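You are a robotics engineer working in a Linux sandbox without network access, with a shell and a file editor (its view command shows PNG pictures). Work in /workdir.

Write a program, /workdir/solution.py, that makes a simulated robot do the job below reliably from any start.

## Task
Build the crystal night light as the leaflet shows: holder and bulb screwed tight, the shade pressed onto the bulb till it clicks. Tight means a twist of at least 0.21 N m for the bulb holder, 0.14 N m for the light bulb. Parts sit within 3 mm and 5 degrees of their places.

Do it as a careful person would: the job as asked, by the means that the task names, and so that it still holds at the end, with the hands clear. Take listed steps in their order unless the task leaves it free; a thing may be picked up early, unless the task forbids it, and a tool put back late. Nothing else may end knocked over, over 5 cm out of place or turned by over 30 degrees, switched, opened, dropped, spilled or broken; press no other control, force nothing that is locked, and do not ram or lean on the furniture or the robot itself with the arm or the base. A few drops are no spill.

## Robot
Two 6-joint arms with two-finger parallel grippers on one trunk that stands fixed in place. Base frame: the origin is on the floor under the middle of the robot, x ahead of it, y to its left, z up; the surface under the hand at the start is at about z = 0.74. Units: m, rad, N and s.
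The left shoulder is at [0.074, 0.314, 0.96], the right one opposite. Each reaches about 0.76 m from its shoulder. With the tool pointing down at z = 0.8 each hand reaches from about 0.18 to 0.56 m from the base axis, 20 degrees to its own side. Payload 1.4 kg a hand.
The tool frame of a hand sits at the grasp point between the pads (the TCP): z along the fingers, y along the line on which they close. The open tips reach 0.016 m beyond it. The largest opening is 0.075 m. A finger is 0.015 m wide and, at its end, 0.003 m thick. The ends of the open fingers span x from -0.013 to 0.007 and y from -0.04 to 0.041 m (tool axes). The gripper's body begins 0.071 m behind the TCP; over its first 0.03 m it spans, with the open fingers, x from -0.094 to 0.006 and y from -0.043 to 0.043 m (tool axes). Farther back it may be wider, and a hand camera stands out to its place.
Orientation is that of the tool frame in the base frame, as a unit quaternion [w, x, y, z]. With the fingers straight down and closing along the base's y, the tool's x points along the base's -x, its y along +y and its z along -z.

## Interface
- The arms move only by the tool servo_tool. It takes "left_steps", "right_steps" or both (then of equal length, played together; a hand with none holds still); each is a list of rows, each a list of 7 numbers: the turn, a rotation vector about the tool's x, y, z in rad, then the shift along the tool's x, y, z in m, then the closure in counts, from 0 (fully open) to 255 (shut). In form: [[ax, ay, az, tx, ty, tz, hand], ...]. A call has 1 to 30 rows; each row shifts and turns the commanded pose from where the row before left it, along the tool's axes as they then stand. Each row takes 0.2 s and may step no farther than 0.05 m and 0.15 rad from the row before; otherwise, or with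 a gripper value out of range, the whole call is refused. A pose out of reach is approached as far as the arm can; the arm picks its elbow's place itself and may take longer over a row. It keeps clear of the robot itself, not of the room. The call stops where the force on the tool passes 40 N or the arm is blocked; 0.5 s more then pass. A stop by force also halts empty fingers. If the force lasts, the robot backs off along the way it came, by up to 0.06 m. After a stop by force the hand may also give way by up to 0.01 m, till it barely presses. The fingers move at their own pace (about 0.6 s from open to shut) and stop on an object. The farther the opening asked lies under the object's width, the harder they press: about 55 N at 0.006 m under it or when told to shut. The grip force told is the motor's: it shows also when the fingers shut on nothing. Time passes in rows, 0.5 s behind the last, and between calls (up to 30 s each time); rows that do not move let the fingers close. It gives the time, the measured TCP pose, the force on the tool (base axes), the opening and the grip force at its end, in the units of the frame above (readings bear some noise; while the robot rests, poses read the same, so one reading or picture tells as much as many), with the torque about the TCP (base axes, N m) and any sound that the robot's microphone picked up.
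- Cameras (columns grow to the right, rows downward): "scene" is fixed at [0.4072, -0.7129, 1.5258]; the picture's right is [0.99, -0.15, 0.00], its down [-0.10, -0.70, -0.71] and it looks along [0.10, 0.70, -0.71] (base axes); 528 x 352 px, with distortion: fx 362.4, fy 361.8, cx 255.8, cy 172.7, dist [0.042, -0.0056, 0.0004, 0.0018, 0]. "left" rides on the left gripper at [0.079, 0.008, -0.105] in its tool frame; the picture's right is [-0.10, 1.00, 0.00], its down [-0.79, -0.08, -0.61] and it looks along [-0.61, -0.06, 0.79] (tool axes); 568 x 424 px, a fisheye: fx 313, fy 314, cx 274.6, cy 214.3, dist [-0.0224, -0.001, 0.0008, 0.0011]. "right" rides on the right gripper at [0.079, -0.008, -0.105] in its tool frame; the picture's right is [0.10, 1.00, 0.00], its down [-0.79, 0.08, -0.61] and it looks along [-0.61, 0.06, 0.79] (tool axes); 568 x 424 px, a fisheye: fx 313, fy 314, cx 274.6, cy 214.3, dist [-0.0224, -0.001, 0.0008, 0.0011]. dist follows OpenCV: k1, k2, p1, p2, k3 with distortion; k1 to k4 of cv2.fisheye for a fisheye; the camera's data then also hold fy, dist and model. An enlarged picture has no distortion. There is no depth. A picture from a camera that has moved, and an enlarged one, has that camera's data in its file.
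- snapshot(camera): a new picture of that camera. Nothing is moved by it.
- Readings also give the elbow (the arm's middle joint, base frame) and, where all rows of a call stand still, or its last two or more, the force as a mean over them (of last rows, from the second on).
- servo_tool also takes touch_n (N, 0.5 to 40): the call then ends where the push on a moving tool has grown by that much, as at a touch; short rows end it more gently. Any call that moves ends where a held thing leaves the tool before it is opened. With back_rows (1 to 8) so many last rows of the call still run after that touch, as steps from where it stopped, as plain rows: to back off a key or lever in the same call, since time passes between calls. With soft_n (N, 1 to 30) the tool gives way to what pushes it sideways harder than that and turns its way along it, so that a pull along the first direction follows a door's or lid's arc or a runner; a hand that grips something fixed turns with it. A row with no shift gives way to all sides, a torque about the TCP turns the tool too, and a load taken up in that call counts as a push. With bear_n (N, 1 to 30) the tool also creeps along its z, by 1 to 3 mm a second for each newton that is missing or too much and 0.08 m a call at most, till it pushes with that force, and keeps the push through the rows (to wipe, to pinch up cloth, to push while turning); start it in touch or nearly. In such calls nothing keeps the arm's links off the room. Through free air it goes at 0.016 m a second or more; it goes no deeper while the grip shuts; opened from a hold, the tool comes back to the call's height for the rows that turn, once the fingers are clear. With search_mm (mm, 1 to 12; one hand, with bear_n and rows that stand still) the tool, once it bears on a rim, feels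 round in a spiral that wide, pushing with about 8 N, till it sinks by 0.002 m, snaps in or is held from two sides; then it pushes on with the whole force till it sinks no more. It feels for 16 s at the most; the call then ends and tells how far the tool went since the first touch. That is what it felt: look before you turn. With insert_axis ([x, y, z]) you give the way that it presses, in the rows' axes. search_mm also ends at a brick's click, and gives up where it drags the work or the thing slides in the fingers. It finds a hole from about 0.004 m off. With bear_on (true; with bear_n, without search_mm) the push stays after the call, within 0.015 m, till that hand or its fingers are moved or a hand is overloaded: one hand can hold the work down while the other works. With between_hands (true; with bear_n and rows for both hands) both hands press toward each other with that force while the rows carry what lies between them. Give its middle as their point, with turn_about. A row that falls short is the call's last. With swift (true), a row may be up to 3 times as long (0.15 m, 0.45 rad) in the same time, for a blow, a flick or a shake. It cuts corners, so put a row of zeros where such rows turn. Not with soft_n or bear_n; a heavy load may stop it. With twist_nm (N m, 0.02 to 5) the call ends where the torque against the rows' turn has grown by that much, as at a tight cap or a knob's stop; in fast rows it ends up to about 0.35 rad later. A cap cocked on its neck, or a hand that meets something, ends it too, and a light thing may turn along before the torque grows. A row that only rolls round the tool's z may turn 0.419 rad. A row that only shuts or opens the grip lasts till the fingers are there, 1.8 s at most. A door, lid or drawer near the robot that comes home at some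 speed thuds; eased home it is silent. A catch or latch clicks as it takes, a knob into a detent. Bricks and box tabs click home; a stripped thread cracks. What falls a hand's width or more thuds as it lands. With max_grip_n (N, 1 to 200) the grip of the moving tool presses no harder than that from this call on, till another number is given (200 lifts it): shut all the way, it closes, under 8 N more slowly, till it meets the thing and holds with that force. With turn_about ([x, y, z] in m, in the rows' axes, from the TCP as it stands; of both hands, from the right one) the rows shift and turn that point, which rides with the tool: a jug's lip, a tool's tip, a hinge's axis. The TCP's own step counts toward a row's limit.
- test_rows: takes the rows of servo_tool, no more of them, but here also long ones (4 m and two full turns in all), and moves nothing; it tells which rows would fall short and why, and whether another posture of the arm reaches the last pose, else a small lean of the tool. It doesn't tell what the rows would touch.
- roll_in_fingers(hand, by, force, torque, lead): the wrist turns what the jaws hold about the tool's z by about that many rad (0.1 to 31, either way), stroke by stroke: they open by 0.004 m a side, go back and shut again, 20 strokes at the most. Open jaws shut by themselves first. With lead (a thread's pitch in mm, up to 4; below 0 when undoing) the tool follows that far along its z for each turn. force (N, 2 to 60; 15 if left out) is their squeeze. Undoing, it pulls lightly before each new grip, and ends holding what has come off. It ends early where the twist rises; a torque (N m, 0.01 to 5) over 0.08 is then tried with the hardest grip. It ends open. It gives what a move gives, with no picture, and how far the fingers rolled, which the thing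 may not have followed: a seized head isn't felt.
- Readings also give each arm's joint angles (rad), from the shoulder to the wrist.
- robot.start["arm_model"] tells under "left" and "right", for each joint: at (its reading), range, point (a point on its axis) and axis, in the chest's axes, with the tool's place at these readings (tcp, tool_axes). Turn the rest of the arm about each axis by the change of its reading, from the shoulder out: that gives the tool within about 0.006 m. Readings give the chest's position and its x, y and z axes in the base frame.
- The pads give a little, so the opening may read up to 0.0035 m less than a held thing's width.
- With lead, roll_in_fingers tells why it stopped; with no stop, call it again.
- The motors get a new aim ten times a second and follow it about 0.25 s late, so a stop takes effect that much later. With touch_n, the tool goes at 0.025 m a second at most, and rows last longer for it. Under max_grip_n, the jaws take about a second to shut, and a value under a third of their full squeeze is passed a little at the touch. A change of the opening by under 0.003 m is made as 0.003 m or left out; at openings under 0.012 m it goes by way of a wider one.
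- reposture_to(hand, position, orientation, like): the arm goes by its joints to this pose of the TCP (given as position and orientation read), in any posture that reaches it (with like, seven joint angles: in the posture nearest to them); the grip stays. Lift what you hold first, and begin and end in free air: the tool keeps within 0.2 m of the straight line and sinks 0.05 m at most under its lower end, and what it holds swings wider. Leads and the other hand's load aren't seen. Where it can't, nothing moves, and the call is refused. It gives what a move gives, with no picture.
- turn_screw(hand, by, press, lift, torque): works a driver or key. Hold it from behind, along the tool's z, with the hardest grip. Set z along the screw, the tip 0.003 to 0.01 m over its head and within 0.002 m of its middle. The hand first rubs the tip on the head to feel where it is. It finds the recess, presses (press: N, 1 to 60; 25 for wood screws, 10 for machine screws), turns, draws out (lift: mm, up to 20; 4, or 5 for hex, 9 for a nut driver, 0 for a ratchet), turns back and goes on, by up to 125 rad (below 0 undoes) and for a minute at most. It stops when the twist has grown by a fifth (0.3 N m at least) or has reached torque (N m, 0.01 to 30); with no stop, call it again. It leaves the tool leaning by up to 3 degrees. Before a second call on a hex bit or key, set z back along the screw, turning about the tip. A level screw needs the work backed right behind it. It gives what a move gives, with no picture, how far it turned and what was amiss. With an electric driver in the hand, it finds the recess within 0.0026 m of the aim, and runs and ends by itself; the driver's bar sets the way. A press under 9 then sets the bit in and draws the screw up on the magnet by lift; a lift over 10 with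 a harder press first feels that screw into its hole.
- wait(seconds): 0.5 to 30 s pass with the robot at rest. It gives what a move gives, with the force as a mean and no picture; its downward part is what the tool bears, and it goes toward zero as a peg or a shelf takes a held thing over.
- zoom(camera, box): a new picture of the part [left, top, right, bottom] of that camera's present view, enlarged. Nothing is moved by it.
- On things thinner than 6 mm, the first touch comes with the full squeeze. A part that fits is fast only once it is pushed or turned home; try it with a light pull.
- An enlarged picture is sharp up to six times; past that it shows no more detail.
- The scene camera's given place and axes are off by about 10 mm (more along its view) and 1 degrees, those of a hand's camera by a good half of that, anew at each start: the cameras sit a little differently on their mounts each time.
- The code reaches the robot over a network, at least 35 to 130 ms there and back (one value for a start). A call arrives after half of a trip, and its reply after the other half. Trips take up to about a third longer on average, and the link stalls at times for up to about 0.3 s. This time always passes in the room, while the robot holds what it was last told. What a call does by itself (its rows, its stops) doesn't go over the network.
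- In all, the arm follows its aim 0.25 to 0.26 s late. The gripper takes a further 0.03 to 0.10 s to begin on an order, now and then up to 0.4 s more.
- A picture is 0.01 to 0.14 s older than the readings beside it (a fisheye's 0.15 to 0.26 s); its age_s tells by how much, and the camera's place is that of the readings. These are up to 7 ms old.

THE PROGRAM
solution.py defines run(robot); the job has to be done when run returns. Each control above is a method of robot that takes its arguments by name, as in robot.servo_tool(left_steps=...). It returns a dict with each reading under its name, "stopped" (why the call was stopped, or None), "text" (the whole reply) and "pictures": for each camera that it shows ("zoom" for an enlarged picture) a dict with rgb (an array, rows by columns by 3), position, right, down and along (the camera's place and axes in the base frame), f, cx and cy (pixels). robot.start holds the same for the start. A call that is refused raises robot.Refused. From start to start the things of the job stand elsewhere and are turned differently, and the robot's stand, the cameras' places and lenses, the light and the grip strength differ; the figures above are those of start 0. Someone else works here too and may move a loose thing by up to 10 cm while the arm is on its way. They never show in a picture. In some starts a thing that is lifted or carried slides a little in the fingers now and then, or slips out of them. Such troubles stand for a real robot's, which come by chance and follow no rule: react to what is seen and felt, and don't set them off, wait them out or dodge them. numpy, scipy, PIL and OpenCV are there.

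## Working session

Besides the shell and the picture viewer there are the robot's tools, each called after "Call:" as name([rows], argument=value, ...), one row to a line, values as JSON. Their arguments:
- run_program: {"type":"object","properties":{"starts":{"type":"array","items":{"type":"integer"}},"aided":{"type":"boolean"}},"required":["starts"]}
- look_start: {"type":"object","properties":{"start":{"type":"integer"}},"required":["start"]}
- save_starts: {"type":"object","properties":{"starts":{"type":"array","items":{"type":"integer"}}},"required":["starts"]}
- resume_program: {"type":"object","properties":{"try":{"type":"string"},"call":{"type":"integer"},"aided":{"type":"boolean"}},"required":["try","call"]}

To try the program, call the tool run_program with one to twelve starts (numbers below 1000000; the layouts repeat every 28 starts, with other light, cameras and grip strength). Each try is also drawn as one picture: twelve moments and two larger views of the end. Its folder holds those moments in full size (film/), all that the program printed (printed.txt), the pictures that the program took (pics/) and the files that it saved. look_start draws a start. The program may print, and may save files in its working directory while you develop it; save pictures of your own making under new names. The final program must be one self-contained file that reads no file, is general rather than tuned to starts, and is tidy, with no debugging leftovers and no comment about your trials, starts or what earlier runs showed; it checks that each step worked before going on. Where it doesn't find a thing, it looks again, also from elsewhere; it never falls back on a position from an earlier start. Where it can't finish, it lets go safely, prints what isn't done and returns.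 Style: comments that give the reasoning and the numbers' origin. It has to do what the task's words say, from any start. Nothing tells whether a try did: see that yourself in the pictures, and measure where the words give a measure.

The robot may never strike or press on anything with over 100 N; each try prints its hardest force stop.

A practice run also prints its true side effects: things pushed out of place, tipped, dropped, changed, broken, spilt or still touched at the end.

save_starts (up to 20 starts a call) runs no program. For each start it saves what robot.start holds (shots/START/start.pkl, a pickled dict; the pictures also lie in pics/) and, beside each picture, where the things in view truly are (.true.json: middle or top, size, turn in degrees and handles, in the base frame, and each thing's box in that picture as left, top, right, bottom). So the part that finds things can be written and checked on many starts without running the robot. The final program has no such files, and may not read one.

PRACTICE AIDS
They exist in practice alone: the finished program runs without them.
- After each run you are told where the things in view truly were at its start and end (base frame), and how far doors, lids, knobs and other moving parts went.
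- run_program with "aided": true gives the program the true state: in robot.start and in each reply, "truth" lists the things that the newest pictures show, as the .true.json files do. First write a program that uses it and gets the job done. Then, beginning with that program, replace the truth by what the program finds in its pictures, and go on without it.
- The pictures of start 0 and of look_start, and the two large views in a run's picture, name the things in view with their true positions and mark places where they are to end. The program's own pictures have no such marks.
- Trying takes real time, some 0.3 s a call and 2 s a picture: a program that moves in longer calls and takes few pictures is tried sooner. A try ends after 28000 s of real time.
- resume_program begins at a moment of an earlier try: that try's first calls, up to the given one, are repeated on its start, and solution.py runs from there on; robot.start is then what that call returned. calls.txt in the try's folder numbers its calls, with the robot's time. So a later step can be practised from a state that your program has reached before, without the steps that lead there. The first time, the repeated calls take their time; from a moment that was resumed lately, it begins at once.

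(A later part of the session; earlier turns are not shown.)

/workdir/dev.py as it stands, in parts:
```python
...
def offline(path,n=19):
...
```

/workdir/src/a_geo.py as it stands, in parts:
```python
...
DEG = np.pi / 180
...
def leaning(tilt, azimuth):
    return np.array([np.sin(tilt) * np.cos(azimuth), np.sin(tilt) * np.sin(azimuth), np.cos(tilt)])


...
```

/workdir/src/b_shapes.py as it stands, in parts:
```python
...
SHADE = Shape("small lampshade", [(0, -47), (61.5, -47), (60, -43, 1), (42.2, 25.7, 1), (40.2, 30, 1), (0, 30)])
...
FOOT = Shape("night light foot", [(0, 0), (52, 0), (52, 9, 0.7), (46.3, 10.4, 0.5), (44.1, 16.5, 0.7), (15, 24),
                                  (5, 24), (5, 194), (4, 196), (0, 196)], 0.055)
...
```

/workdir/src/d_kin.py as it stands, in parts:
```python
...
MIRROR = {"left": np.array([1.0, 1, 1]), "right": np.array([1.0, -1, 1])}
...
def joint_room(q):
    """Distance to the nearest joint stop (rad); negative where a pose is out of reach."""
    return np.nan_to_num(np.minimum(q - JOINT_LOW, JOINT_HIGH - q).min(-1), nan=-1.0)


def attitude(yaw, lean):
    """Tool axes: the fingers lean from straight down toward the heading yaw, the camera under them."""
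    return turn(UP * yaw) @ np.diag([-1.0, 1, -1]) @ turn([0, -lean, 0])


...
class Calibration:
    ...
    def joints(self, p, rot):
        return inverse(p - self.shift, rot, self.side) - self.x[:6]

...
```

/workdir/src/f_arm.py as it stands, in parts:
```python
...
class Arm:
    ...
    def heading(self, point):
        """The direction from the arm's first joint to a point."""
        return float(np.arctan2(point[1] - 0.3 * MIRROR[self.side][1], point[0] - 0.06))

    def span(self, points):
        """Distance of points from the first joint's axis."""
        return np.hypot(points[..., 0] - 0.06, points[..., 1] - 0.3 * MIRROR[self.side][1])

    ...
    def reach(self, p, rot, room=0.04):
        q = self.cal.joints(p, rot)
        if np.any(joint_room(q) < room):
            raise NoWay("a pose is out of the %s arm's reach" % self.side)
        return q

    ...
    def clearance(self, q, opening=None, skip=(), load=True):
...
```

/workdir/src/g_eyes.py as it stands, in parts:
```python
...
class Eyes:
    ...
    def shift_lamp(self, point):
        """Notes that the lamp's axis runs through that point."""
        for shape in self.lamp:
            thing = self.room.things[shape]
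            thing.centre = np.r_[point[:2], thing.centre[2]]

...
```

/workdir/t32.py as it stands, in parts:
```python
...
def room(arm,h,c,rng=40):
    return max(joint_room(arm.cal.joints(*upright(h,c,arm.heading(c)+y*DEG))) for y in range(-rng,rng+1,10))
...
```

```bash
cd /workdir && cat src/f_arm.py
```

```text
# ----------------------------------------------------------------------------------------------
# An arm with its gripper and camera
# ----------------------------------------------------------------------------------------------
class Trouble(Exception):
    """A step did not work; the caller may try again another way."""


class NoWay(Trouble):
    """The hand can't get to a pose."""


class Lost(Trouble):
    """A thing is not where it was believed to be."""

    def __init__(self, shape):
        super().__init__("the %s is not where it was" % shape.name)
        self.shape = shape


class Grip:
    """How a part is taken: where on its axis (m), how wide it is there, how hard (N), at which leans
    of the fingers against its axis it can go on the lamp, and its tilt when it lies (degrees)."""

    def __init__(self, place, width, force, leans, either_end=False, lying=0):
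        self.place, self.width, self.force, self.either_end = place, width, force, either_end
        self.leans, self.lying = np.array(leans) * DEG, lying * DEG
        self.opening = min(WIDEST, width + 0.014)


WIDEST = 0.075
CLEAR_SIGHT = leaning(17 * DEG, np.pi)  # the middle of the camera's view past its fingers (tool axes)
GRIPS = {
    COLLAR: Grip(0.0, 0.034, 14, (20, 70)),
    LARGE_BALL: Grip(0.0, 0.046, 14, (20, 80), True),
    BEAD: Grip(0.001, 0.024, 12, (20, 80), True),
    SMALL_BALL: Grip(0.0, 0.037, 12, (20, 90), True),
    DISH: Grip(0.004, 0.022, 14, (35, 65)),  # held more steeply, it would hide the rod from the camera
    SLEEVE: Grip(0.004, 0.022, 12, (20, 110), True, lying=90),
    HOLDER: Grip(0.003, 0.030, 15, (25, 100), lying=90),
    BULB: Grip(0.0142, 0.0418, 12, (25, 100), lying=72),
    SHADE: Grip(0.040, 0.0145, 30, (30, 70)),
}


class Hold:
    """A thing in the fingers, with its centre and axis in tool axes."""

    def __init__(self, thing, centre, axis):
        self.thing, self.centre, self.axis = thing, centre, axis

    def end(self):
        """The middle of the thing's lower end."""
        return self.centre + self.thing.shape.bottom * self.axis


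def lean_of(axis):
    """Angle between a part's axis (tool axes) and the fingers, positive away from the camera."""
    return np.arctan2(-axis[..., 0], -axis[..., 2])


def hold_at(thing, lean, place, seat):
    """The hold at that lean in which the point at that place on the thing's axis lies at seat (tool axes)."""
    axis = attitude(0, lean).T @ UP
    return Hold(thing, seat - place * axis, axis)


def pivoted(hold, by):
    return Hold(hold.thing, hold.centre, turn([0, by, 0]) @ hold.axis)


def upright(hold, centre, yaw):
    """Tool pose with that heading that holds the part upright at centre."""
    rot = attitude(yaw, lean_of(hold.axis))
    rot = swing(rot @ hold.axis, UP) @ rot
    return centre - rot @ hold.centre, rot


def closure_for(opening):
    return int(np.clip(round(255 * (1 - opening / WIDEST)), 0, 255))


class Arm:
    def __init__(self, robot, side, room):
        self.robot, self.side, self.room = robot, side, room
        self.q, self.heard = np.delete(robot.start[side + "_joint angles"], 2), ""
        self.read(robot.start)
        self.command = self.q.copy()
        self.closure, self.held, self.other = 0, None, None
        self.nudges = 0
        picture = robot.start["pictures"][side]
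        p, rot, _ = forward(self.q, side)
        axes = nearest_rotation(np.c_[picture["right"], picture["down"], picture["along"]])
        self.cal = Calibration(side, rot.T @ (picture["position"] - p), rot.T @ axes)
        self.lens = View(picture)

    def read(self, reply):
        self.reply = reply
        reading = np.delete(reply[self.side + "_joint angles"], 2)  # the third reading is a dummy
        self.slack = np.clip(reading - self.q, -PLAY, PLAY)
        self.q = reading - self.slack
        self.opening = reply[self.side + "_gripper_width"]
        self.heard += str(reply.get("heard") or "")

    def pose(self):
        return self.cal.tool(self.q)

    def heading(self, point):
        """The direction from the arm's first joint to a point."""
        return float(np.arctan2(point[1] - 0.3 * MIRROR[self.side][1], point[0] - 0.06))

    def span(self, points):
        """Distance of points from the first joint's axis."""
        return np.hypot(points[..., 0] - 0.06, points[..., 1] - 0.3 * MIRROR[self.side][1])

    def lever(self, point):
        """Level distance of a point from the shoulder joint's axis."""
        return self.span(point) - 0.02

    def reach(self, p, rot, room=0.04):
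        q = self.cal.joints(p, rot)
        if np.any(joint_room(q) < room):
            raise NoWay("a pose is out of the %s arm's reach" % self.side)
        return q

    # ---- moving ----
    def rows(self, commands):
        """The servo rows that lead from each joint command to the next."""
        p, rot, _ = forward(commands, self.side)
        return [[*map(float, rotvec(rot[i].T @ rot[i + 1])), *map(float, rot[i].T @ (p[i + 1] - p[i])), self.closure]
                for i in range(len(p) - 1)]

    def allows(self, stops):
        """Whether the robot, which keeps clear of itself by its own rules, would go through those joint waypoints."""
        leads = [b + np.sign(b - a) * friction_lag(b) for a, b in zip([self.q] + stops, stops)]
        path = [np.linspace(a, b, 24 // len(stops) + 1)[1:] for a, b in zip([self.command] + leads, leads)]
        return "fall short" not in self.robot.test_rows(**{self.side + "_steps": self.rows([self.command, *chain(*path)])})["text"]

    def send(self, commands, rest=1, pause=0, may_stop=False, **options):
        """Plays joint commands as servo rows, with still rows before and after; tells whether all ran."""
        commands = [self.command] * (1 + pause) + list(commands)
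        commands += commands[-1:] * rest
        rows = self.rows(commands)
        for i in range(0, len(rows), 30):  # a call takes 30 rows
            reply = self.robot.servo_tool(**{self.side + "_steps": rows[i:i + 30]}, **options)
            self.read(reply)
            self.other.read(reply)
            self.command = commands[min(i + 30, len(rows))]
            cut = reply["stopped"] or any("out of reach" in key for key in reply)
            if cut:
                # This sets the commands of both arms to where they stand.
                self.command, self.other.command = self.q.copy(), self.other.q.copy()
            self.feel_load(reply["stopped"] or "")
            if reply["stopped"] and not may_stop:
                raise Trouble("the %s arm was stopped: %s" % (self.side, reply["stopped"]))
            if cut:
                return False
        return True

    def feel_load(self, stopped):
        """Raises Lost if the thing is no longer between the fingers (whose pads give 3.5 mm)."""
        if self.held and (self.opening < GRIPS[self.held.thing.shape].width - 0.006 or "left the tool" in stopped):
            thing = self.unload()
            thing.centre[2] = TABLE + thing.shape.reach
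            raise Lost(thing.shape)

    def unload(self):
        """Notes that the thing in the hand stays where it is now."""
        hold, (p, rot) = self.held, self.pose()
        hold.thing.centre, hold.thing.axis, self.held = p + rot @ hold.centre, rot @ hold.axis, None
        return hold.thing

    def relax(self):
        """Takes the command back to where the arm stands, so that it no longer pushes."""
        self.send(list(np.linspace(self.command, self.q, 10)[1:]), may_stop=True)

    def follow(self, path, step=0.04, swing_step=0.14, rest=1, **options):
        """Takes the joints along a path.  Each command leads its joint by the friction's lag."""
        at, lead, commands = self.q, self.command - self.q, [self.command]
        for q in path:
            move, lag = q - at, friction_lag(q)
            way = np.sign(move)
            sliding = (lead * way > 0.6 * lag) & (lead * way < 1.6 * lag + 0.004) & (np.abs(move) < 0.03)
            moves = np.abs(move) > 0.0015
            lead = np.where(moves & ~sliding, way * lag, lead)
            at = np.where(moves, q, at)
            commands.append(at + lead)
        fine = np.concatenate([np.linspace(a, b, 41)[1:] for a, b in zip(commands, commands[1:])])
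        fine = np.r_[[self.command], fine]
        p, rot, _ = forward(fine, self.side)
        turned = np.linalg.norm(np.diff(rot, axis=0), axis=(1, 2)) / np.sqrt(2)
        rows = np.r_[0, np.cumsum(np.maximum(np.linalg.norm(np.diff(p, axis=0), axis=1) / step, turned / swing_step) + 1e-9)]
        marks = np.linspace(0, rows[-1], int(np.ceil(rows[-1])) + 1)[1:]
        return self.send(list(np.array([np.interp(marks, rows, j) for j in fine.T]).T), rest, **options)

    def straight(self, p, rot, pivot=np.zeros(3)):
        """Joint path on which the point pivot (tool axes) goes straight to its place at that pose."""
        p0, rot0 = self.pose()
        a, b, spin = p0 + rot0 @ pivot, p + rot @ pivot, rotvec(rot @ rot0.T)
        share = np.linspace(0, 1, 2 + int(max(norm(b - a) / 0.012, norm(spin) / 0.08)))[1:]
        rots = np.array([turn(s * spin) @ rot0 for s in share])
        return self.reach(a + share[:, None] * (b - a) - rots @ pivot, rots, 0.0)

    def line(self, p, rot=None, step=0.025, pivot=np.zeros(3), **options):
        return self.follow(self.straight(p, self.pose()[1] if rot is None else rot, pivot), step, **options)

    def back_off(self, shift, step=0.025):
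        """Shifts the hand straight by that much, or by as much of it as is in reach."""
        p, rot = self.pose()
        share = np.linspace(0, 1, 9)[1:, None]
        path = self.cal.joints(p + share * shift, rot)
        path = path[np.logical_and.accumulate(joint_room(path) > 0.01)]
        if len(path):
            self.follow(path, step, rest=2)

    def settle(self, p, rot, point=np.zeros(3), level=0.0008, height=0.0012, tilt=0.025, tries=8):
        """Nudges the hand till its point (tool axes) is that near its place at the pose, or is a
        millimetre over something that it has come down on.

        A joint that moves at all moves by jumps, so each nudge uses the joints that do least harm.
        """
        def miss(q):
            now, axes = self.cal.tool(q)
            return np.r_[(p + rot @ point - now - axes @ point) / [level, level, height], rotvec(rot @ axes.T) / tilt]

        def worst(e):
            return max(norm(e[:2]), abs(e[2]), norm(e[3:]))

        for _ in range(tries):
            if self.reply[self.side + "_contact_force"][2] > 7 and miss(self.q)[2] < 0:  # in free air it reads under 5 N
                self.relax()
                p = p + (0.001 - height * miss(self.q)[2]) * UP
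            e = miss(self.q)
            if worst(e) < 1:
                break
            jac = np.array([e - miss(self.q + 1e-3 * d) for d in np.eye(6)]).T / 1e-3
            lead, lag = self.command - self.q, friction_lag(self.q)
            options = []
            for bits in range(1, 64):
                used = (bits >> np.arange(6)) % 2
                move = np.linalg.lstsq(jac * used, e, rcond=1e-6)[0] * used
                rest = e - jac @ move
                doubt = jac * used * JUMP * np.where(move * lead > 0, 1, 1.4)
                options.append((worst(rest) > 0.6, rest @ rest + np.sum(doubt ** 2), bits, move))
            move = min(options)[3]
            way = np.sign(move)
            goal = np.where(way, self.q + move + way * np.maximum(lead * way + 0.0005, 0.8 * lag), self.command)
            if not self.send(list(np.linspace(self.command, goal, 3 + int(np.abs(move).max() / 0.03))[1:])):
                break
            self.nudges += 1
        return worst(miss(self.q))

    def poise(self, p, rot, point, height, level):
        """Settles the hand's point that far over its place at the pose, on the arc on which it will sink."""
        q = self.reach(p, rot, 0.0)
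        q[1] -= height / self.lever(p + rot @ point)
        return self.settle(*self.cal.tool(q), point, level, 0.003, 0.03)

    def sink(self, p, rot, point):
        """Lowers the hand's point to its height at the pose; gives how far from its place it ends.

        The lamp's top is level with the shoulder, so that joint alone takes the hand straight down
        there.  The others, whose jumps would throw it aside, are eased off till friction holds them.
        """
        def miss():
            now, axes = self.pose()
            return now + axes @ point - p - rot @ point

        lag = friction_lag(self.q)
        command = self.q + 0.5 * (self.command - self.q) - 0.2 * lag * self.slack / PLAY
        for _ in range(3):
            if miss()[2] < 0.002 or norm(miss()[:2]) > 0.005:
                break
            command[1] = max(self.command[1], self.q[1] + lag[1]) + miss()[2] / self.lever(p + rot @ point)
            eased = np.r_[command[0], self.command[1], command[2:]]
            self.send(list(np.linspace(eased, command, 2 + int((command[1] - eased[1]) / 0.012))))
        return miss()

    def grip(self, opening, force=None):
        """Opens to that width or, given a force (N), shuts on what lies between the fingers."""
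        self.closure = 255 if force else closure_for(opening)
        self.send([], rest=1, **({"max_grip_n": force} if force else {}))

    # ---- keeping clear ----
    def spheres(self, q, opening=None, load=True):
        """Centres and radii of the spheres that cover the hand, its load, wrist and forearm."""
        p, rot, joints = forward(q + self.cal.x[:6], self.side)
        hand = hand_spheres(self.opening if opening is None else opening)
        if self.held and load:
            hold, shape = self.held, self.held.thing.shape
            e = np.array(across(hold.axis))
            for radius, lo, hi, soft in np.array(SOLIDS[shape]) * 1e-3:
                size = min(radius, (hi - lo) / 2)
                ring = np.r_[e, -e, (e + e[::-1] * [[1], [-1]]) * 0.707, -(e + e[::-1] * [[1], [-1]]) * 0.707]
                for z in (lo + size, hi - size):
                    hand = np.r_[hand, np.c_[hold.centre + z * hold.axis + ring * (radius - size), [size] * 8]]
        centres = p[..., None, :] + np.einsum("...ij,nj->...ni", rot, hand[:, :3])
        share = np.array([0, 0.25, 0.5, 0.75])[:, None]
        links = np.concatenate([joints[..., 4:5, :], joints[..., 3:4, :] * (1 - share) + joints[..., 2:3, :] * share], -2)
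        return np.concatenate([centres, links], -2) + self.cal.shift, np.r_[hand[:, 3], [0.04] * 5]

    def clearance(self, q, opening=None, skip=(), load=True):
        centres, radii = self.spheres(q, opening, load)
        skip = list(skip) + ([self.held.thing.shape] if self.held else [])
        d = np.minimum(self.room.floor_distance(centres), self.room.distance(centres, skip))
        theirs, sizes = self.other.spheres(self.other.q)
        big = sizes > 0.012
        d = np.minimum(d, (np.linalg.norm(centres[..., None, :] - theirs[big], axis=-1) - sizes[big] - 0.015).min(-1))
        return (d - radii).min(-1)

    def route(self, goal, margin=0.03):
        """Joint waypoints to the goal that keep the margin, but for a cone round each end."""
        ends = np.array([self.q, goal])
        spare, (places, rots) = self.clearance(ends), self.cal.tool(ends)

        def shortfall(stops):
            q = np.concatenate([np.linspace(a, b, 3 + int(np.abs(b - a).max() / 0.06)) for a, b in zip(stops, stops[1:])])
            away = np.linalg.norm(self.cal.tool(q)[0][:, None] - places, axis=2)
            return float(np.max(np.minimum(margin, (spare - 0.004 + 0.15 * away).min(1)) - self.clearance(q)))

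        def raised(k):
            """The end itself, and poses over it that are in reach, leaning more where they must."""
            found = [[]]
            for height in (places[k][2] + 0.05, 0.9, 1.0, 1.08):
                for tip in (0.0, 0.3, 0.6):
                    q = self.cal.joints(np.r_[places[k][:2], height], rots[k] @ turn([0, -tip, 0]))
                    if height > places[k][2] + 0.02 and joint_room(q) > 0.05:
                        found.append([q])
                        break
            return found

        between = [[]] + [[self.cal.joints(np.array([0.06, 0.3 * MIRROR[self.side][1], z]) + 0.33 * leaning(np.pi / 2, -b), attitude(-b, 0.7))]
                          for z in (1.02, 1.12) for b in (ends[:, 0].mean() * MIRROR[self.side][1],)]
        ways = [[self.q] + a + m + b + [goal] for a in raised(0) for b in raised(1) for m in between]
        ways.sort(key=lambda w: np.abs(np.diff(w, axis=0) * [2, 2, 2, 1, 1, 0.5]).max(1).sum() + 0.1 * len(w))

        def passable():
            """The ways that keep the margin, shortest first, and then those that keep much of it."""
            narrow = []
            for way in ways:
                short = shortfall(way)
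                if short <= 0:
                    yield way
                elif short < 0.6 * margin:
                    narrow.append((short, way))
            yield from (way for _, way in sorted(narrow, key=lambda pair: pair[0]))

        for way in islice(passable(), 6):
            if self.allows(way[1:]):
                return way[1:]
        raise NoWay("the %s arm has no clear way" % self.side)

    def travel(self, goal, step=0.04, rest=1):
        stops = self.route(goal)
        for q in stops:
            if not self.follow([q], step, rest=rest if q is stops[-1] else 0):
                raise NoWay("the %s arm fell short on its way" % self.side)
        # The command can't be read back.  A miss that friction doesn't explain means it is elsewhere.
        miss, lag = self.q - goal, friction_lag(goal)
        self.command = self.command + miss - np.clip(miss, -lag, lag)

    def park(self):
        """Moves the hand out to the side, well over the table and clear of the other arm."""
        mirror = MIRROR[self.side]
        q = self.reach(np.array([0.28, 0.46, 1.0]) * mirror, attitude(0.63 * mirror[1], 0.5))
        if np.abs(q - self.q).max() > 0.1:
            self.travel(q)

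    # ---- seeing ----
    def view(self, picture):
        q = self.cal.readings(picture) - self.slack
        view = View(picture, *self.cal.camera(q))
        view.q, view.opening = q, self.opening
        view.tool = self.cal.tool(q)
        return view

    def snapshot(self):
        return self.view(self.robot.snapshot(camera=self.side)["pictures"][self.side])

    def aim(self, points):
        """Where points lie in the camera's whole picture as the arm now stands."""
        self.lens.eye, self.lens.axes = self.cal.camera(self.q)
        return self.lens.project(points)

    def sees(self, point, within=0.35):
        """Whether a point is near and in the part of the picture that the hand leaves free."""
        p, rot = self.pose()
        sight = rot.T @ (point - p) - self.cal.eye
        return norm(sight) < within and angle(sight, CLEAR_SIGHT) < 22 * DEG

    def zoom(self, centre, radius):
        """An enlarged picture of the ball of that radius round the centre."""
        u = self.aim(centre)
        half = np.clip(radius * self.lens.scale(centre), 48, 200)  # 48 px is six times enlarged
        if np.any(np.abs(u - self.lens.size / 2) > self.lens.size / 2 + half / 2):
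            raise Trouble("out of the camera's view")
        u = np.clip(u, half, self.lens.size - half)
        box = [int(x) for x in np.r_[np.round(u) - int(half), np.round(u) + int(half)]]
        return self.view(self.robot.zoom(camera=self.side, box=box)["pictures"]["zoom"])
```

```bash
cd /workdir && cat dev.py | head -80; sed -n 458,480p runs/044_start153/log.txt | cut -c1-200; grep -h TRUTH runs/044_start153/log.txt | grep -o "t foot \[[^]]*\]" | uniq -c | head -20
```

```text
import pickle,glob,os,time,sys
for f in sorted(glob.glob('/workdir/src/[a-w]*_*.py')): exec(open(f).read())
np.set_printoptions(precision=2,suppress=True,linewidth=170)
def draw(v,fits,text='',size=None,crop=None):
    im=np.clip(v.rgb,0,255).astype(np.uint8).copy()
    for f,col in zip(fits,[(255,0,0),(0,255,0),(0,255,255),(255,0,255)]*9):
        _,_,w,u,n=v.lines(f.shape,f.centre,f.axis,5/v.scale(f.centre))
        for p in u:
            if np.abs(p).max()<5000: cv2.circle(im,tuple(int(x) for x in np.round(p*16)),8,col,-1,cv2.LINE_AA,4)
    if crop:
        f=fits[0];c=v.project(f.centre);r=f.shape.reach*v.scale(f.centre)*crop
        k=(size or 400)/2/r;im=cv2.warpAffine(im,np.float32([[k,0,k*(r-c[0])],[0,k,k*(r-c[1])]]),(size or 400,)*2,flags=cv2.INTER_CUBIC)
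    elif size: im=cv2.resize(im,(size,int(size*im.shape[0]/im.shape[1])),interpolation=cv2.INTER_AREA)
    for i,t in enumerate(text.split('\n')): cv2.putText(im,t,(3,12+13*i),0,.42,(255,255,0),1,cv2.LINE_AA)
    return im
def sheet(ims,out,cols):
    h=max(i.shape[0] for i in ims);w=max(i.shape[1] for i in ims);M=np.zeros((h*((len(ims)+cols-1)//cols),w*cols,3),np.uint8)
    for k,i in enumerate(ims): M[k//cols*h:k//cols*h+i.shape[0],k%cols*w:k%cols*w+i.shape[1]]=i
    cv2.imwrite('/workdir/v/'+out,M[...,::-1])
SH={s.name:s for s in [COLLAR,LARGE_BALL,BEAD,SMALL_BALL,DISH,SLEEVE,HOLDER,BULB,FOOT,SHADE]}
def axes_all(tilts,step=20):
    return [leaning(t*DEG,a) for t in tilts for a in np.arange(0,2*np.pi,2*np.pi/max(1,int(360*np.sin(t*DEG)/step)))]
def load(run):
    out=[];f=open(f'/workdir/runs/{run}/data.pkl','rb')
    while True:
        try: out.append(pickle.load(f))
        except Exception: return out
def mkview(e):
    n,tag,png,d,fits=e
    pic=dict(rgb=cv2.imdecode(png,1),f=d['f'][0],fy=d['f'][1],cx=d['c'][0],cy=d['c'][1])
    if d['k'] is not None: pic.update(model='fisheye',dist=d['k'])
    v=View(pic,d['eye'],d['axes']);v.q,v.tool,v.opening=d['q'],d['tool'],d['opening'];v.screens=[Thing(SH[a],b,c) for a,b,c in d.get('screens',[])];return v
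SH['rod']=ROD
class FakeRobot:
    def __init__(s,n=19): s.start=pickle.load(open(f'/workdir/shots/{n}/start.pkl','rb'))
def offline(path,n=19):
    j=Job(FakeRobot(n));robot=j.robot
    class U(pickle.Unpickler):
        def persistent_load(u,k): return robot if k=='robot' else SH.get(k)
        def find_class(u,m,k): return globals()[k] if k in globals() and 'numpy' not in m else super().find_class(m,k)
    j.__dict__.update(U(open('/workdir/runs/'+path+'.pkl','rb')).load())
    j.say=lambda *w:print(*w)
    return j
  STOP stopped in row 10 (right hand): the torque grew by the amount asked; the commanded pose is now the measured one
1054   stroke False 0.32 16.08 [-1.1  5.4 -0.8] 0.0407 -0.1 0 0.04 None
1054    TRUTH t foot [280  60 838] t1 y-26; t bulb [279  61 981] t1 y159;
  STOP stopped in row 5 (right hand): the torque grew by the amount asked; the commanded pose is now the measured one
1058   stroke False 0.32 2.198 [-2. -1. -1.] 0.0399 -0.03 0 -0.02 None
1058    TRUTH t foot [280  60 838] t0 y-26; t bulb [280  61 980] t0 y156;
1068 ##### STEP 9 call 731 cpu 102
1076 #206 pshade 0.89/0.90 new [398.4 -23.5 792.8] 4.239 -2.627 0.8909 0.6
1076 #207 pshade 0.33/1.00 new [244.8  58.6 806.2] 6.479 8.594 0.4646 0.9164
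1079 #209 pshade 0.81/1.00 inspect [ 1.9 -5.1 -1.8] 4.503 0.6357
1079   margin 0.6695 [0.81, 0.14] 4.503
1079 === grasp small lampshade right  1.799 (50, np.int64(2)) 47.14
1079    TRUTH pshade [407 -34 794] t7 y159;
1082 #210 pshade 0.84/0.62 measure [ 4.7 -2.7 -1. ] 1.661
1084 #211 pshade 0.85/0.72 measure [0.2 0.7 0.4] 0.1987
1085 #212 pshade 0.85/0.72 measure [-1.1 -0.5 -0.3] 0.1548
1090 at grasp 0.8983 4 [1.8 0.3 0.3]
1091 gripped 0.0139 25.3
1093 #213 pshade 0.84/0.79 hold [ 0.6 -0.8 -0.2] 1.362 [32.7 -0.8 34.7] 48.49 1.127
1093 TROUBLE the lamp can't be seen from the side
1093 TROUBLE the lamp can't be seen from the side
1093 SET ASIDE small lampshade
1098 #214 pshade 0.83/0.82 hold [-1.   0.5  1.6] 3.137 [31.6 -0.3 36.3] 45.53 0.09121
      1 t foot [425 125 838]
      1 t foot [380 110 838]
      1 t foot [347 105 838]
      1 t foot [310  91 838]
      2 t foot [309  92 838]
      1 t foot [293  70 838]
      3 t foot [293  66 838]
      2 t foot [291  68 838]
     10 t foot [291  69 838]
      1 t foot [290  69 838]
      3 t foot [290  68 838]
      2 t foot [290  67 838]
      1 t foot [289  67 838]
      1 t foot [288  67 838]
      1 t foot [288  66 838]
      1 t foot [285  65 839]
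      1 t foot [287  66 838]
      2 t foot [285  65 839]
      1 t foot [284  65 839]
      2 t foot [283  64 839]
```

```bash
cd /workdir && cat src/j_screw.py
```

```text
# ----------------------------------------------------------------------------------------------
# Screwing in the holder and the bulb
# ----------------------------------------------------------------------------------------------
class Thread:
    """A part that screws on: what it goes onto, how far over its final place it stands when only
    set on (m), its pitch (m), the gap as the camera reads it (m) at which it may be about to come
    home, and the grip (N) and the twist (N m) that tighten it."""

    def __init__(self, onto, travel, pitch, near, force, twist):
        self.onto, self.travel, self.pitch, self.near, self.force, self.twist = onto, travel, pitch, near, force, twist


# The twists are the task's 0.21 and 0.14 N m with a margin for the joints' friction, which may
# make up 0.15 N m of the reading.  The pads pass on about 0.4 times the grip times the width.
THREADS = {HOLDER: Thread(SLEEVE, 0.006, 0.0015, 0.0002, 60, 0.42), BULB: Thread(HOLDER, 0.008, 0.003, 0.0026, 30, 0.32)}
DISH_RIM = -0.0046  # its height over the dish's middle


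class Screwer(Builder):
    def __init__(self, robot):
        super().__init__(robot)
        self.steadying = False

    def steady(self):
        """The left hand takes hold of the dish's rim, since the whole lamp spins at 0.13 N m."""
        arm, dish, seat, options = self.left, self.room.things[DISH], np.array([-0.003, 0, 0.008]), []
        for lean, aside in product((80, 84), range(-55, -14, 5)):
            hold = hold_at(dish, lean * DEG, DISH_RIM, seat)
            yaw = arm.heading(dish.centre) + aside * DEG
            p, rot = upright(hold, dish.centre, yaw)
            back = -unit(flat(rot[:, 2]))
            q = arm.cal.joints(p + np.outer([0, 0.03, 0.055], back), rot)
            if joint_room(q).min() > 0.05:
                # The flatter it lies and the farther round to the left, the more room the right hand has to turn.
                cost = (100 * over_by(0.025, arm.clearance(q, WIDEST, self.lamp).min()) + 3 * over_by(0.25, joint_room(q).min())
                        + 3 * over_by(0.5, q[:, 4].min()) + (aside + 55) / 60 + (84 - lean) / 5)
                options.append((cost, hold, yaw, back))
        if not options:
            raise Trouble("the left hand can't reach the dish")
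        _, hold, yaw, back = min(options, key=lambda option: option[0])
        arm.closure = closure_for(WIDEST)
        arm.travel(arm.reach(*upright(hold, dish.centre + 0.055 * back, yaw)), rest=2)
        self.steadying = True
        for away, doubt in ((0.03, 0.014), (0.012, 0.004)):
            self.measure(arm, dish, doubt, 0.4)
            arm.line(*upright(hold, dish.centre + away * back, yaw), 0.012)
            arm.settle(*upright(hold, dish.centre + away * back, yaw), seat, 0.0015, 0.003, 0.04, 4)
        arm.line(*upright(hold, dish.centre, yaw), 0.008)
        self.say("steady", arm.settle(*upright(hold, dish.centre, yaw), seat, 0.0012, 0.002, 0.04, 4), (yaw - arm.heading(dish.centre)) / DEG)
        arm.grip(0, 25)
        self.say("steadied", arm.opening)
        self.truth(DISH, FOOT)
        if abs(arm.opening - 2 * DISH.radius + 0.001) > 0.004:
            raise Trouble("the dish is not squarely between the fingers")

    def release_lamp(self):
        if self.steadying:
            arm, self.steadying = self.left, False
            arm.relax()
            arm.grip(WIDEST)
            arm.back_off(-0.05 * unit(flat(arm.pose()[1][:, 2])), 0.015)

    def sweep(self, hold, centre):
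        """The headings between which the right hand can turn a part there, from the left to the right."""
        arm, shape = self.right, hold.thing.shape
        yaws = arm.heading(centre) + np.arange(-65, 66, 5) * DEG
        p, rot = (np.array(a) for a in zip(*[upright(hold, centre, yaw) for yaw in yaws]))
        q = arm.cal.joints(p, rot)
        # With its fifth joint nearly straight the wrist has to whip round, and the hand strays.
        ok = (joint_room(q) > 0.07) & (np.abs(q[:, 4] - np.pi / 2) < 1.1)
        ok[ok] = arm.clearance(q[ok], GRIPS[shape].width + 0.018, self.lamp + [shape], load=False) > 0.003
        runs = np.split(np.arange(len(yaws)), np.flatnonzero(~ok))
        run = max((r[ok[r]] for r in runs), key=len)
        return (yaws[run[-1]], yaws[run[0]]) if len(run) else (0, 0)

    def first_turn(self, hold):
        """The cost of setting a part on its thread in that hold, and the headings for its first turn."""
        shape = hold.thing.shape
        place = np.r_[self.room.things[FOOT].centre[:2], TABLE + HEIGHTS[shape] + THREADS[shape].travel]
        (first, last), (high, low) = (self.sweep(hold, place + h * UP) for h in (0, 0.024))
        first = min(first, high, self.right.heading(place) + 35 * DEG)
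        last = max(last, first - 70 * DEG)
        if first - last < 30 * DEG or first < low or not 15 * DEG < lean_of(hold.axis) < 108 * DEG:
            return np.inf, 0, 0
        return 2 * (70 * DEG - first + last) + 0.7 * abs(lean_of(hold.axis) - 55 * DEG), first, last

    def set_on(self):
        """Sets the part in the right hand onto its thread and gives it a first turn."""
        arm, hold = self.right, self.right.held
        shape = hold.thing.shape
        thread, below = THREADS[shape], self.room.things[THREADS[shape].onto]
        rise = HEIGHTS[shape] + thread.travel - HEIGHTS[thread.onto]
        cost, first, last = self.first_turn(hold)
        self.say("set_on", lean_of(hold.axis) / DEG, first / DEG, last / DEG)
        if not np.isfinite(cost):
            raise Trouble("the %s sits badly in the fingers" % shape.name)

        def over(height, yaw=first):
            return upright(hold, below.centre + (rise + height) * UP, yaw)

        # The thread begins 7 mm below the rim; a part that stands on the rim holds the hand back.
        arm.travel(arm.reach(*over(0.024)), rest=2)
        for height, doubt, level in ((0.012, 0.014, 0.0015), (0.009, 0.003, 0.0008)):
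            self.check_hold(arm, 0.004)
            self.measure(arm, below, doubt, 0.4)
            if doubt > 0.01:
                arm.line(*over(0.021), 0.012)
            self.say("  step", arm.poise(*over(0.007), hold.end(), height, level))
        miss = arm.sink(*over(-0.001), hold.end())
        self.say("  on", miss * 1000)
        self.truth(shape, FOOT)
        if norm(miss[:2]) > 0.009 or miss[2] > 0.0055 or self.check_hold(arm, 0.003) > 0.004:
            arm.back_off(0.022 * UP, 0.012)
            raise Trouble("the %s has not gone onto its thread" % shape.name)
        try:
            arm.line(*over(-0.003, last), 0.03, hold.centre, swing_step=0.1)
            self.say("  turned", (arm.pose()[0] - over(0, last)[0]) * 1000)
        finally:
            hold.thing.score = 0
            if arm.held:
                self.let_go(arm)
                arm.back_off(0.03 * UP)
        self.truth(shape, FOOT)
        if not self.seen_on_lamp(arm, shape, thread.travel):
            raise Lost(shape)

    def screw(self, thing):
        """Turns a part that sits on its thread, stroke by stroke, till it is home and tight."""
        arm, shape, grip, thread = self.right, thing.shape, GRIPS[thing.shape], THREADS[thing.shape]
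        below, options = self.room.things[thread.onto], []
        for lean in np.arange(25, 66, 5) * DEG:
            hold = hold_at(thing, lean, grip.place, np.array([0, 0, 0.007]))
            first, last = self.sweep(hold, thing.centre)
            above = arm.cal.joints(*upright(hold, thing.centre + 0.035 * UP, (first + last) / 2))
            if first - last > 35 * DEG and joint_room(above) > 0.05:
                options.append((first - last - 0.5 * lean, first, last, hold))
        if not options:
            raise Trouble("the right hand can't reach the %s" % shape.name)
        _, first, last, hold = max(options, key=lambda option: option[0])
        middle, opening = (first + last) / 2, closure_for(grip.width + 0.018)
        self.say("screw", lean_of(hold.axis) / DEG, (first - last) / DEG)

        def swing_to(yaw, height=0.0, rest=1):
            arm.closure = opening
            arm.line(*upright(hold, thing.centre + height * UP, yaw), 0.04, hold.centre, pause=1, rest=rest)

        def stroke(start, end, force, pace, twist):
            """Swings back with open fingers, grips and turns; gives how far it came, if the twist stopped it."""
            swing_to(start)
            arm.closure = 255  # shut in the same call, so that the twist counts from the empty hand's
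            sink = thread.pitch * (start - end) / (2 * np.pi) + 0.001
            through = arm.line(*upright(hold, thing.centre - sink * UP, end), 0.04, hold.centre, swing_step=pace,
                               pause=1, rest=0, max_grip_n=force, may_stop=True, twist_nm=twist)
            rot = arm.pose()[1]
            turned = start - np.arctan2(-rot[1, 0], -rot[0, 0])
            self.say("  stroke", through, twist, turned / DEG, (arm.pose()[0] + rot @ hold.centre - thing.centre) * 1000, arm.opening, arm.reply["right_torque"][2], rotvec(arm.cal.tool(arm.command)[1] @ rot.T)[2], arm.reply["left_torque"][2], arm.reply.get("heard"))
            self.truth(shape, FOOT)
            if arm.opening < grip.width - 0.006:
                raise Lost(FOOT)
            return turned if "torque" in (arm.reply["stopped"] or "") else None

        def gap():
            """Looks at the part and the one below it; gives how far it still has to go down."""
            swing_to(middle, rest=2)
            self.measure(arm, below, 0.005, 0.3)
            self.measure(arm, thing, 0.005, 0.45)
            self.say("  gap", (thing.centre[2] - below.centre[2] - HEIGHTS[shape] + HEIGHTS[thread.onto]) * 1000)
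            return thing.centre[2] - below.centre[2] - HEIGHTS[shape] + HEIGHTS[thread.onto]

        arm.closure = opening
        arm.travel(arm.reach(*upright(hold, thing.centre + 0.03 * UP, middle)), rest=2)
        self.measure(arm, thing, 0.025, 0.45)  # the two arms' calibrations differ by up to 2 cm
        try:
            # Quick strokes with a light grip run it down.  They can't stop short, so they end before it is home.
            advance, left, idle = thread.pitch * (first - last) / (2 * np.pi), gap() - thread.near, 0
            while left > 0.5 * advance and idle < 2:
                strokes = min(int(left / advance + 0.5), 5)
                stopped = any(stroke(first, last, grip.force, 0.14, 0.22) is not None for _ in range(strokes))
                before, left = left, gap() - thread.near
                idle += stopped or before - left < 0.5 * strokes * advance
            if left > 0.002:
                raise Trouble("the %s doesn't go down its thread" % shape.name)
            # Slow, hard strokes tighten it.  Once it is tight, a stroke only winds up the soft wrist,
            # by less than 20 degrees; two such in a row rule out a stop by the joints' friction.
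            firm, reach = 0, min(0.45, (first - last) / 2)
            for _ in range(24):
                turned = stroke(middle + reach, middle - reach, thread.force, 0.04, thread.twist)
                firm = firm + 1 if turned is not None and turned < 20 * DEG else 0
                if firm == 2:
                    return
            raise Trouble("the %s doesn't get tight" % shape.name)
        finally:
            arm.relax()
            arm.grip(grip.width + 0.018)
            arm.back_off(0.03 * UP, 0.015)

    def screw_in(self, shape):
        """Puts the holder or the bulb on and screws it tight."""
        if not self.knows(FOOT):
            self.locate(FOOT)
        if shape not in self.lamp and (self.knows(shape) or not self.seen_on_lamp(self.right, shape, THREADS[shape].travel)):
            self.left.park()
            self.fetch(self.right, shape, lambda hold: self.first_turn(hold)[0])
            self.left.park()
            self.set_on()
        self.right.park()
        self.steady()
        self.screw(self.room.things[shape])
        self.release_lamp()
```

```bash
cd /workdir && cat > t80.py <<'EOF'
from dev import *
j=offline('044_start153/state9')
print([ (s.name,np.round(t.centre*1000)) for s,t in j.room.things.items() if s in (FOOT,SHADE)])
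j.right.q=j.right.reach(np.array([0.28,-0.46,1.0]),attitude(-0.63,0.5));j.left.q=j.left.reach(np.array([0.28,0.46,1.0]),attitude(0.63,0.5))
for site in [(.27,.06),(.28,.06),(.28,0),(.3,.06),(.3,0),(.3,-.06),(.28,-.08),(.34,0.08),(.36,-.05),(.42,-.1),(.45,.0),(.42,.1)]:
    j.shift_lamp(np.r_[site,0.74])
    place=np.r_[site,1.02]
    for arm in (j.left,j.right):
        out=[]
        for dist in (.17,.14):
            ok=''
            for aside in range(-80,81,10):
                yaw=arm.heading(place)+aside*DEG*MIRROR[arm.side][1]
                q=arm.cal.joints(place-dist*leaning(np.pi/2,yaw),attitude(yaw,78*DEG))
                ok+='j' if joint_room(q)<.04 else 'c' if arm.clearance(q)<.025 else '+'
                if aside in(-10,0): ok+='|'
            out.append(ok)
        print(site,arm.side[0],'span %.3f'%arm.span(place),*out)
EOF
python3 t80.py
```

```text
[('small lampshade', array([398., -25., 792.])), ('night light foot', array([276.,  56., 741.]))]
(0.27, 0.06) l span 0.319 jjjjjjjc|j|cjjjjjjj jjjjjj+c|c|cccjjjjj
(0.27, 0.06) r span 0.417 jjjj++++|c|ccccjjjj jjj+++++|+|ccccjjjj
(0.28, 0.06) l span 0.326 jjjjjjjc|j|ccjjjjjj jjjjj++c|c|cccjjjjj
(0.28, 0.06) r span 0.422 jjjj++++|c|ccccjjjj jjj+++++|+|ccccjjjj
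(0.28, 0) l span 0.372 jjjjj+++|c|ccccjjjj jjjj++++|c|ccccjjjj
(0.28, 0) r span 0.372 jjjjj+++|c|cccjjjjj jjjj++++|c|ccccjjjj
(0.3, 0.06) l span 0.339 jjjjjj+c|j|cccjjjjj jjjjj++c|c|ccccjjjj
(0.3, 0.06) r span 0.433 jjjj++++|+|ccccjjjj jjj+++++|+|cccccjjj
(0.3, 0) l span 0.384 jjjjj+++|c|ccccjjjj jjjj++++|c|ccccjjjj
(0.3, 0) r span 0.384 jjjj++++|c|cccjjjjj jjjj++++|c|ccccjjjj
(0.3, -0.06) l span 0.433 jjjj++++|+|ccccjjjj jjjj++++|+|cccccjjj
(0.3, -0.06) r span 0.339 jjjjjj+c|j|ccjjjjjj jjjjj++c|c|cccjjjjj
(0.28, -0.08) l span 0.439 jjjj++++|+|cccccjjj jjj+++++|+|cccccjjj
(0.28, -0.08) r span 0.311 jjjjjjjj|j|jjjjjjjj jjjjjj+c|j|ccjjjjjj
(0.34, 0.08) l span 0.356 jjjjj++c|c|cccjjjjj jjjj++++|c|ccccjjjj
(0.34, 0.08) r span 0.472 jjj+++++|+|+cccjjjj jjj+++++|+|+ccccjjj
(0.36, -0.05) l span 0.461 jjjj++++|+|+ccccjjj jjj+++++|+|+ccccjjj
(0.36, -0.05) r span 0.391 jjjj++++|c|cccjjjjj jjjj++++|+|+cccjjjj
(0.42, -0.1) l span 0.538 jjj+++++|+|++++cjjj jjj+++++|+|+++++jjj
(0.42, -0.1) r span 0.412 jjjj++++|+|c+c+jjjj jjj+++++|+|++++jjjj
(0.45, 0.0) l span 0.492 jjj+++++|+|+++++jjj jjj+++++|+|+++++jjj
(0.45, 0.0) r span 0.492 jjj+++++|+|+++++jjj jjj+++++|+|+++++jjj
(0.42, 0.1) l span 0.412 jjjj++++|+|c+c+jjjj jjjj++++|+|+++++jjj
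(0.42, 0.1) r span 0.538 jjj+++++|+|++++cjjj jjj+++++|+|+++++jjj
```

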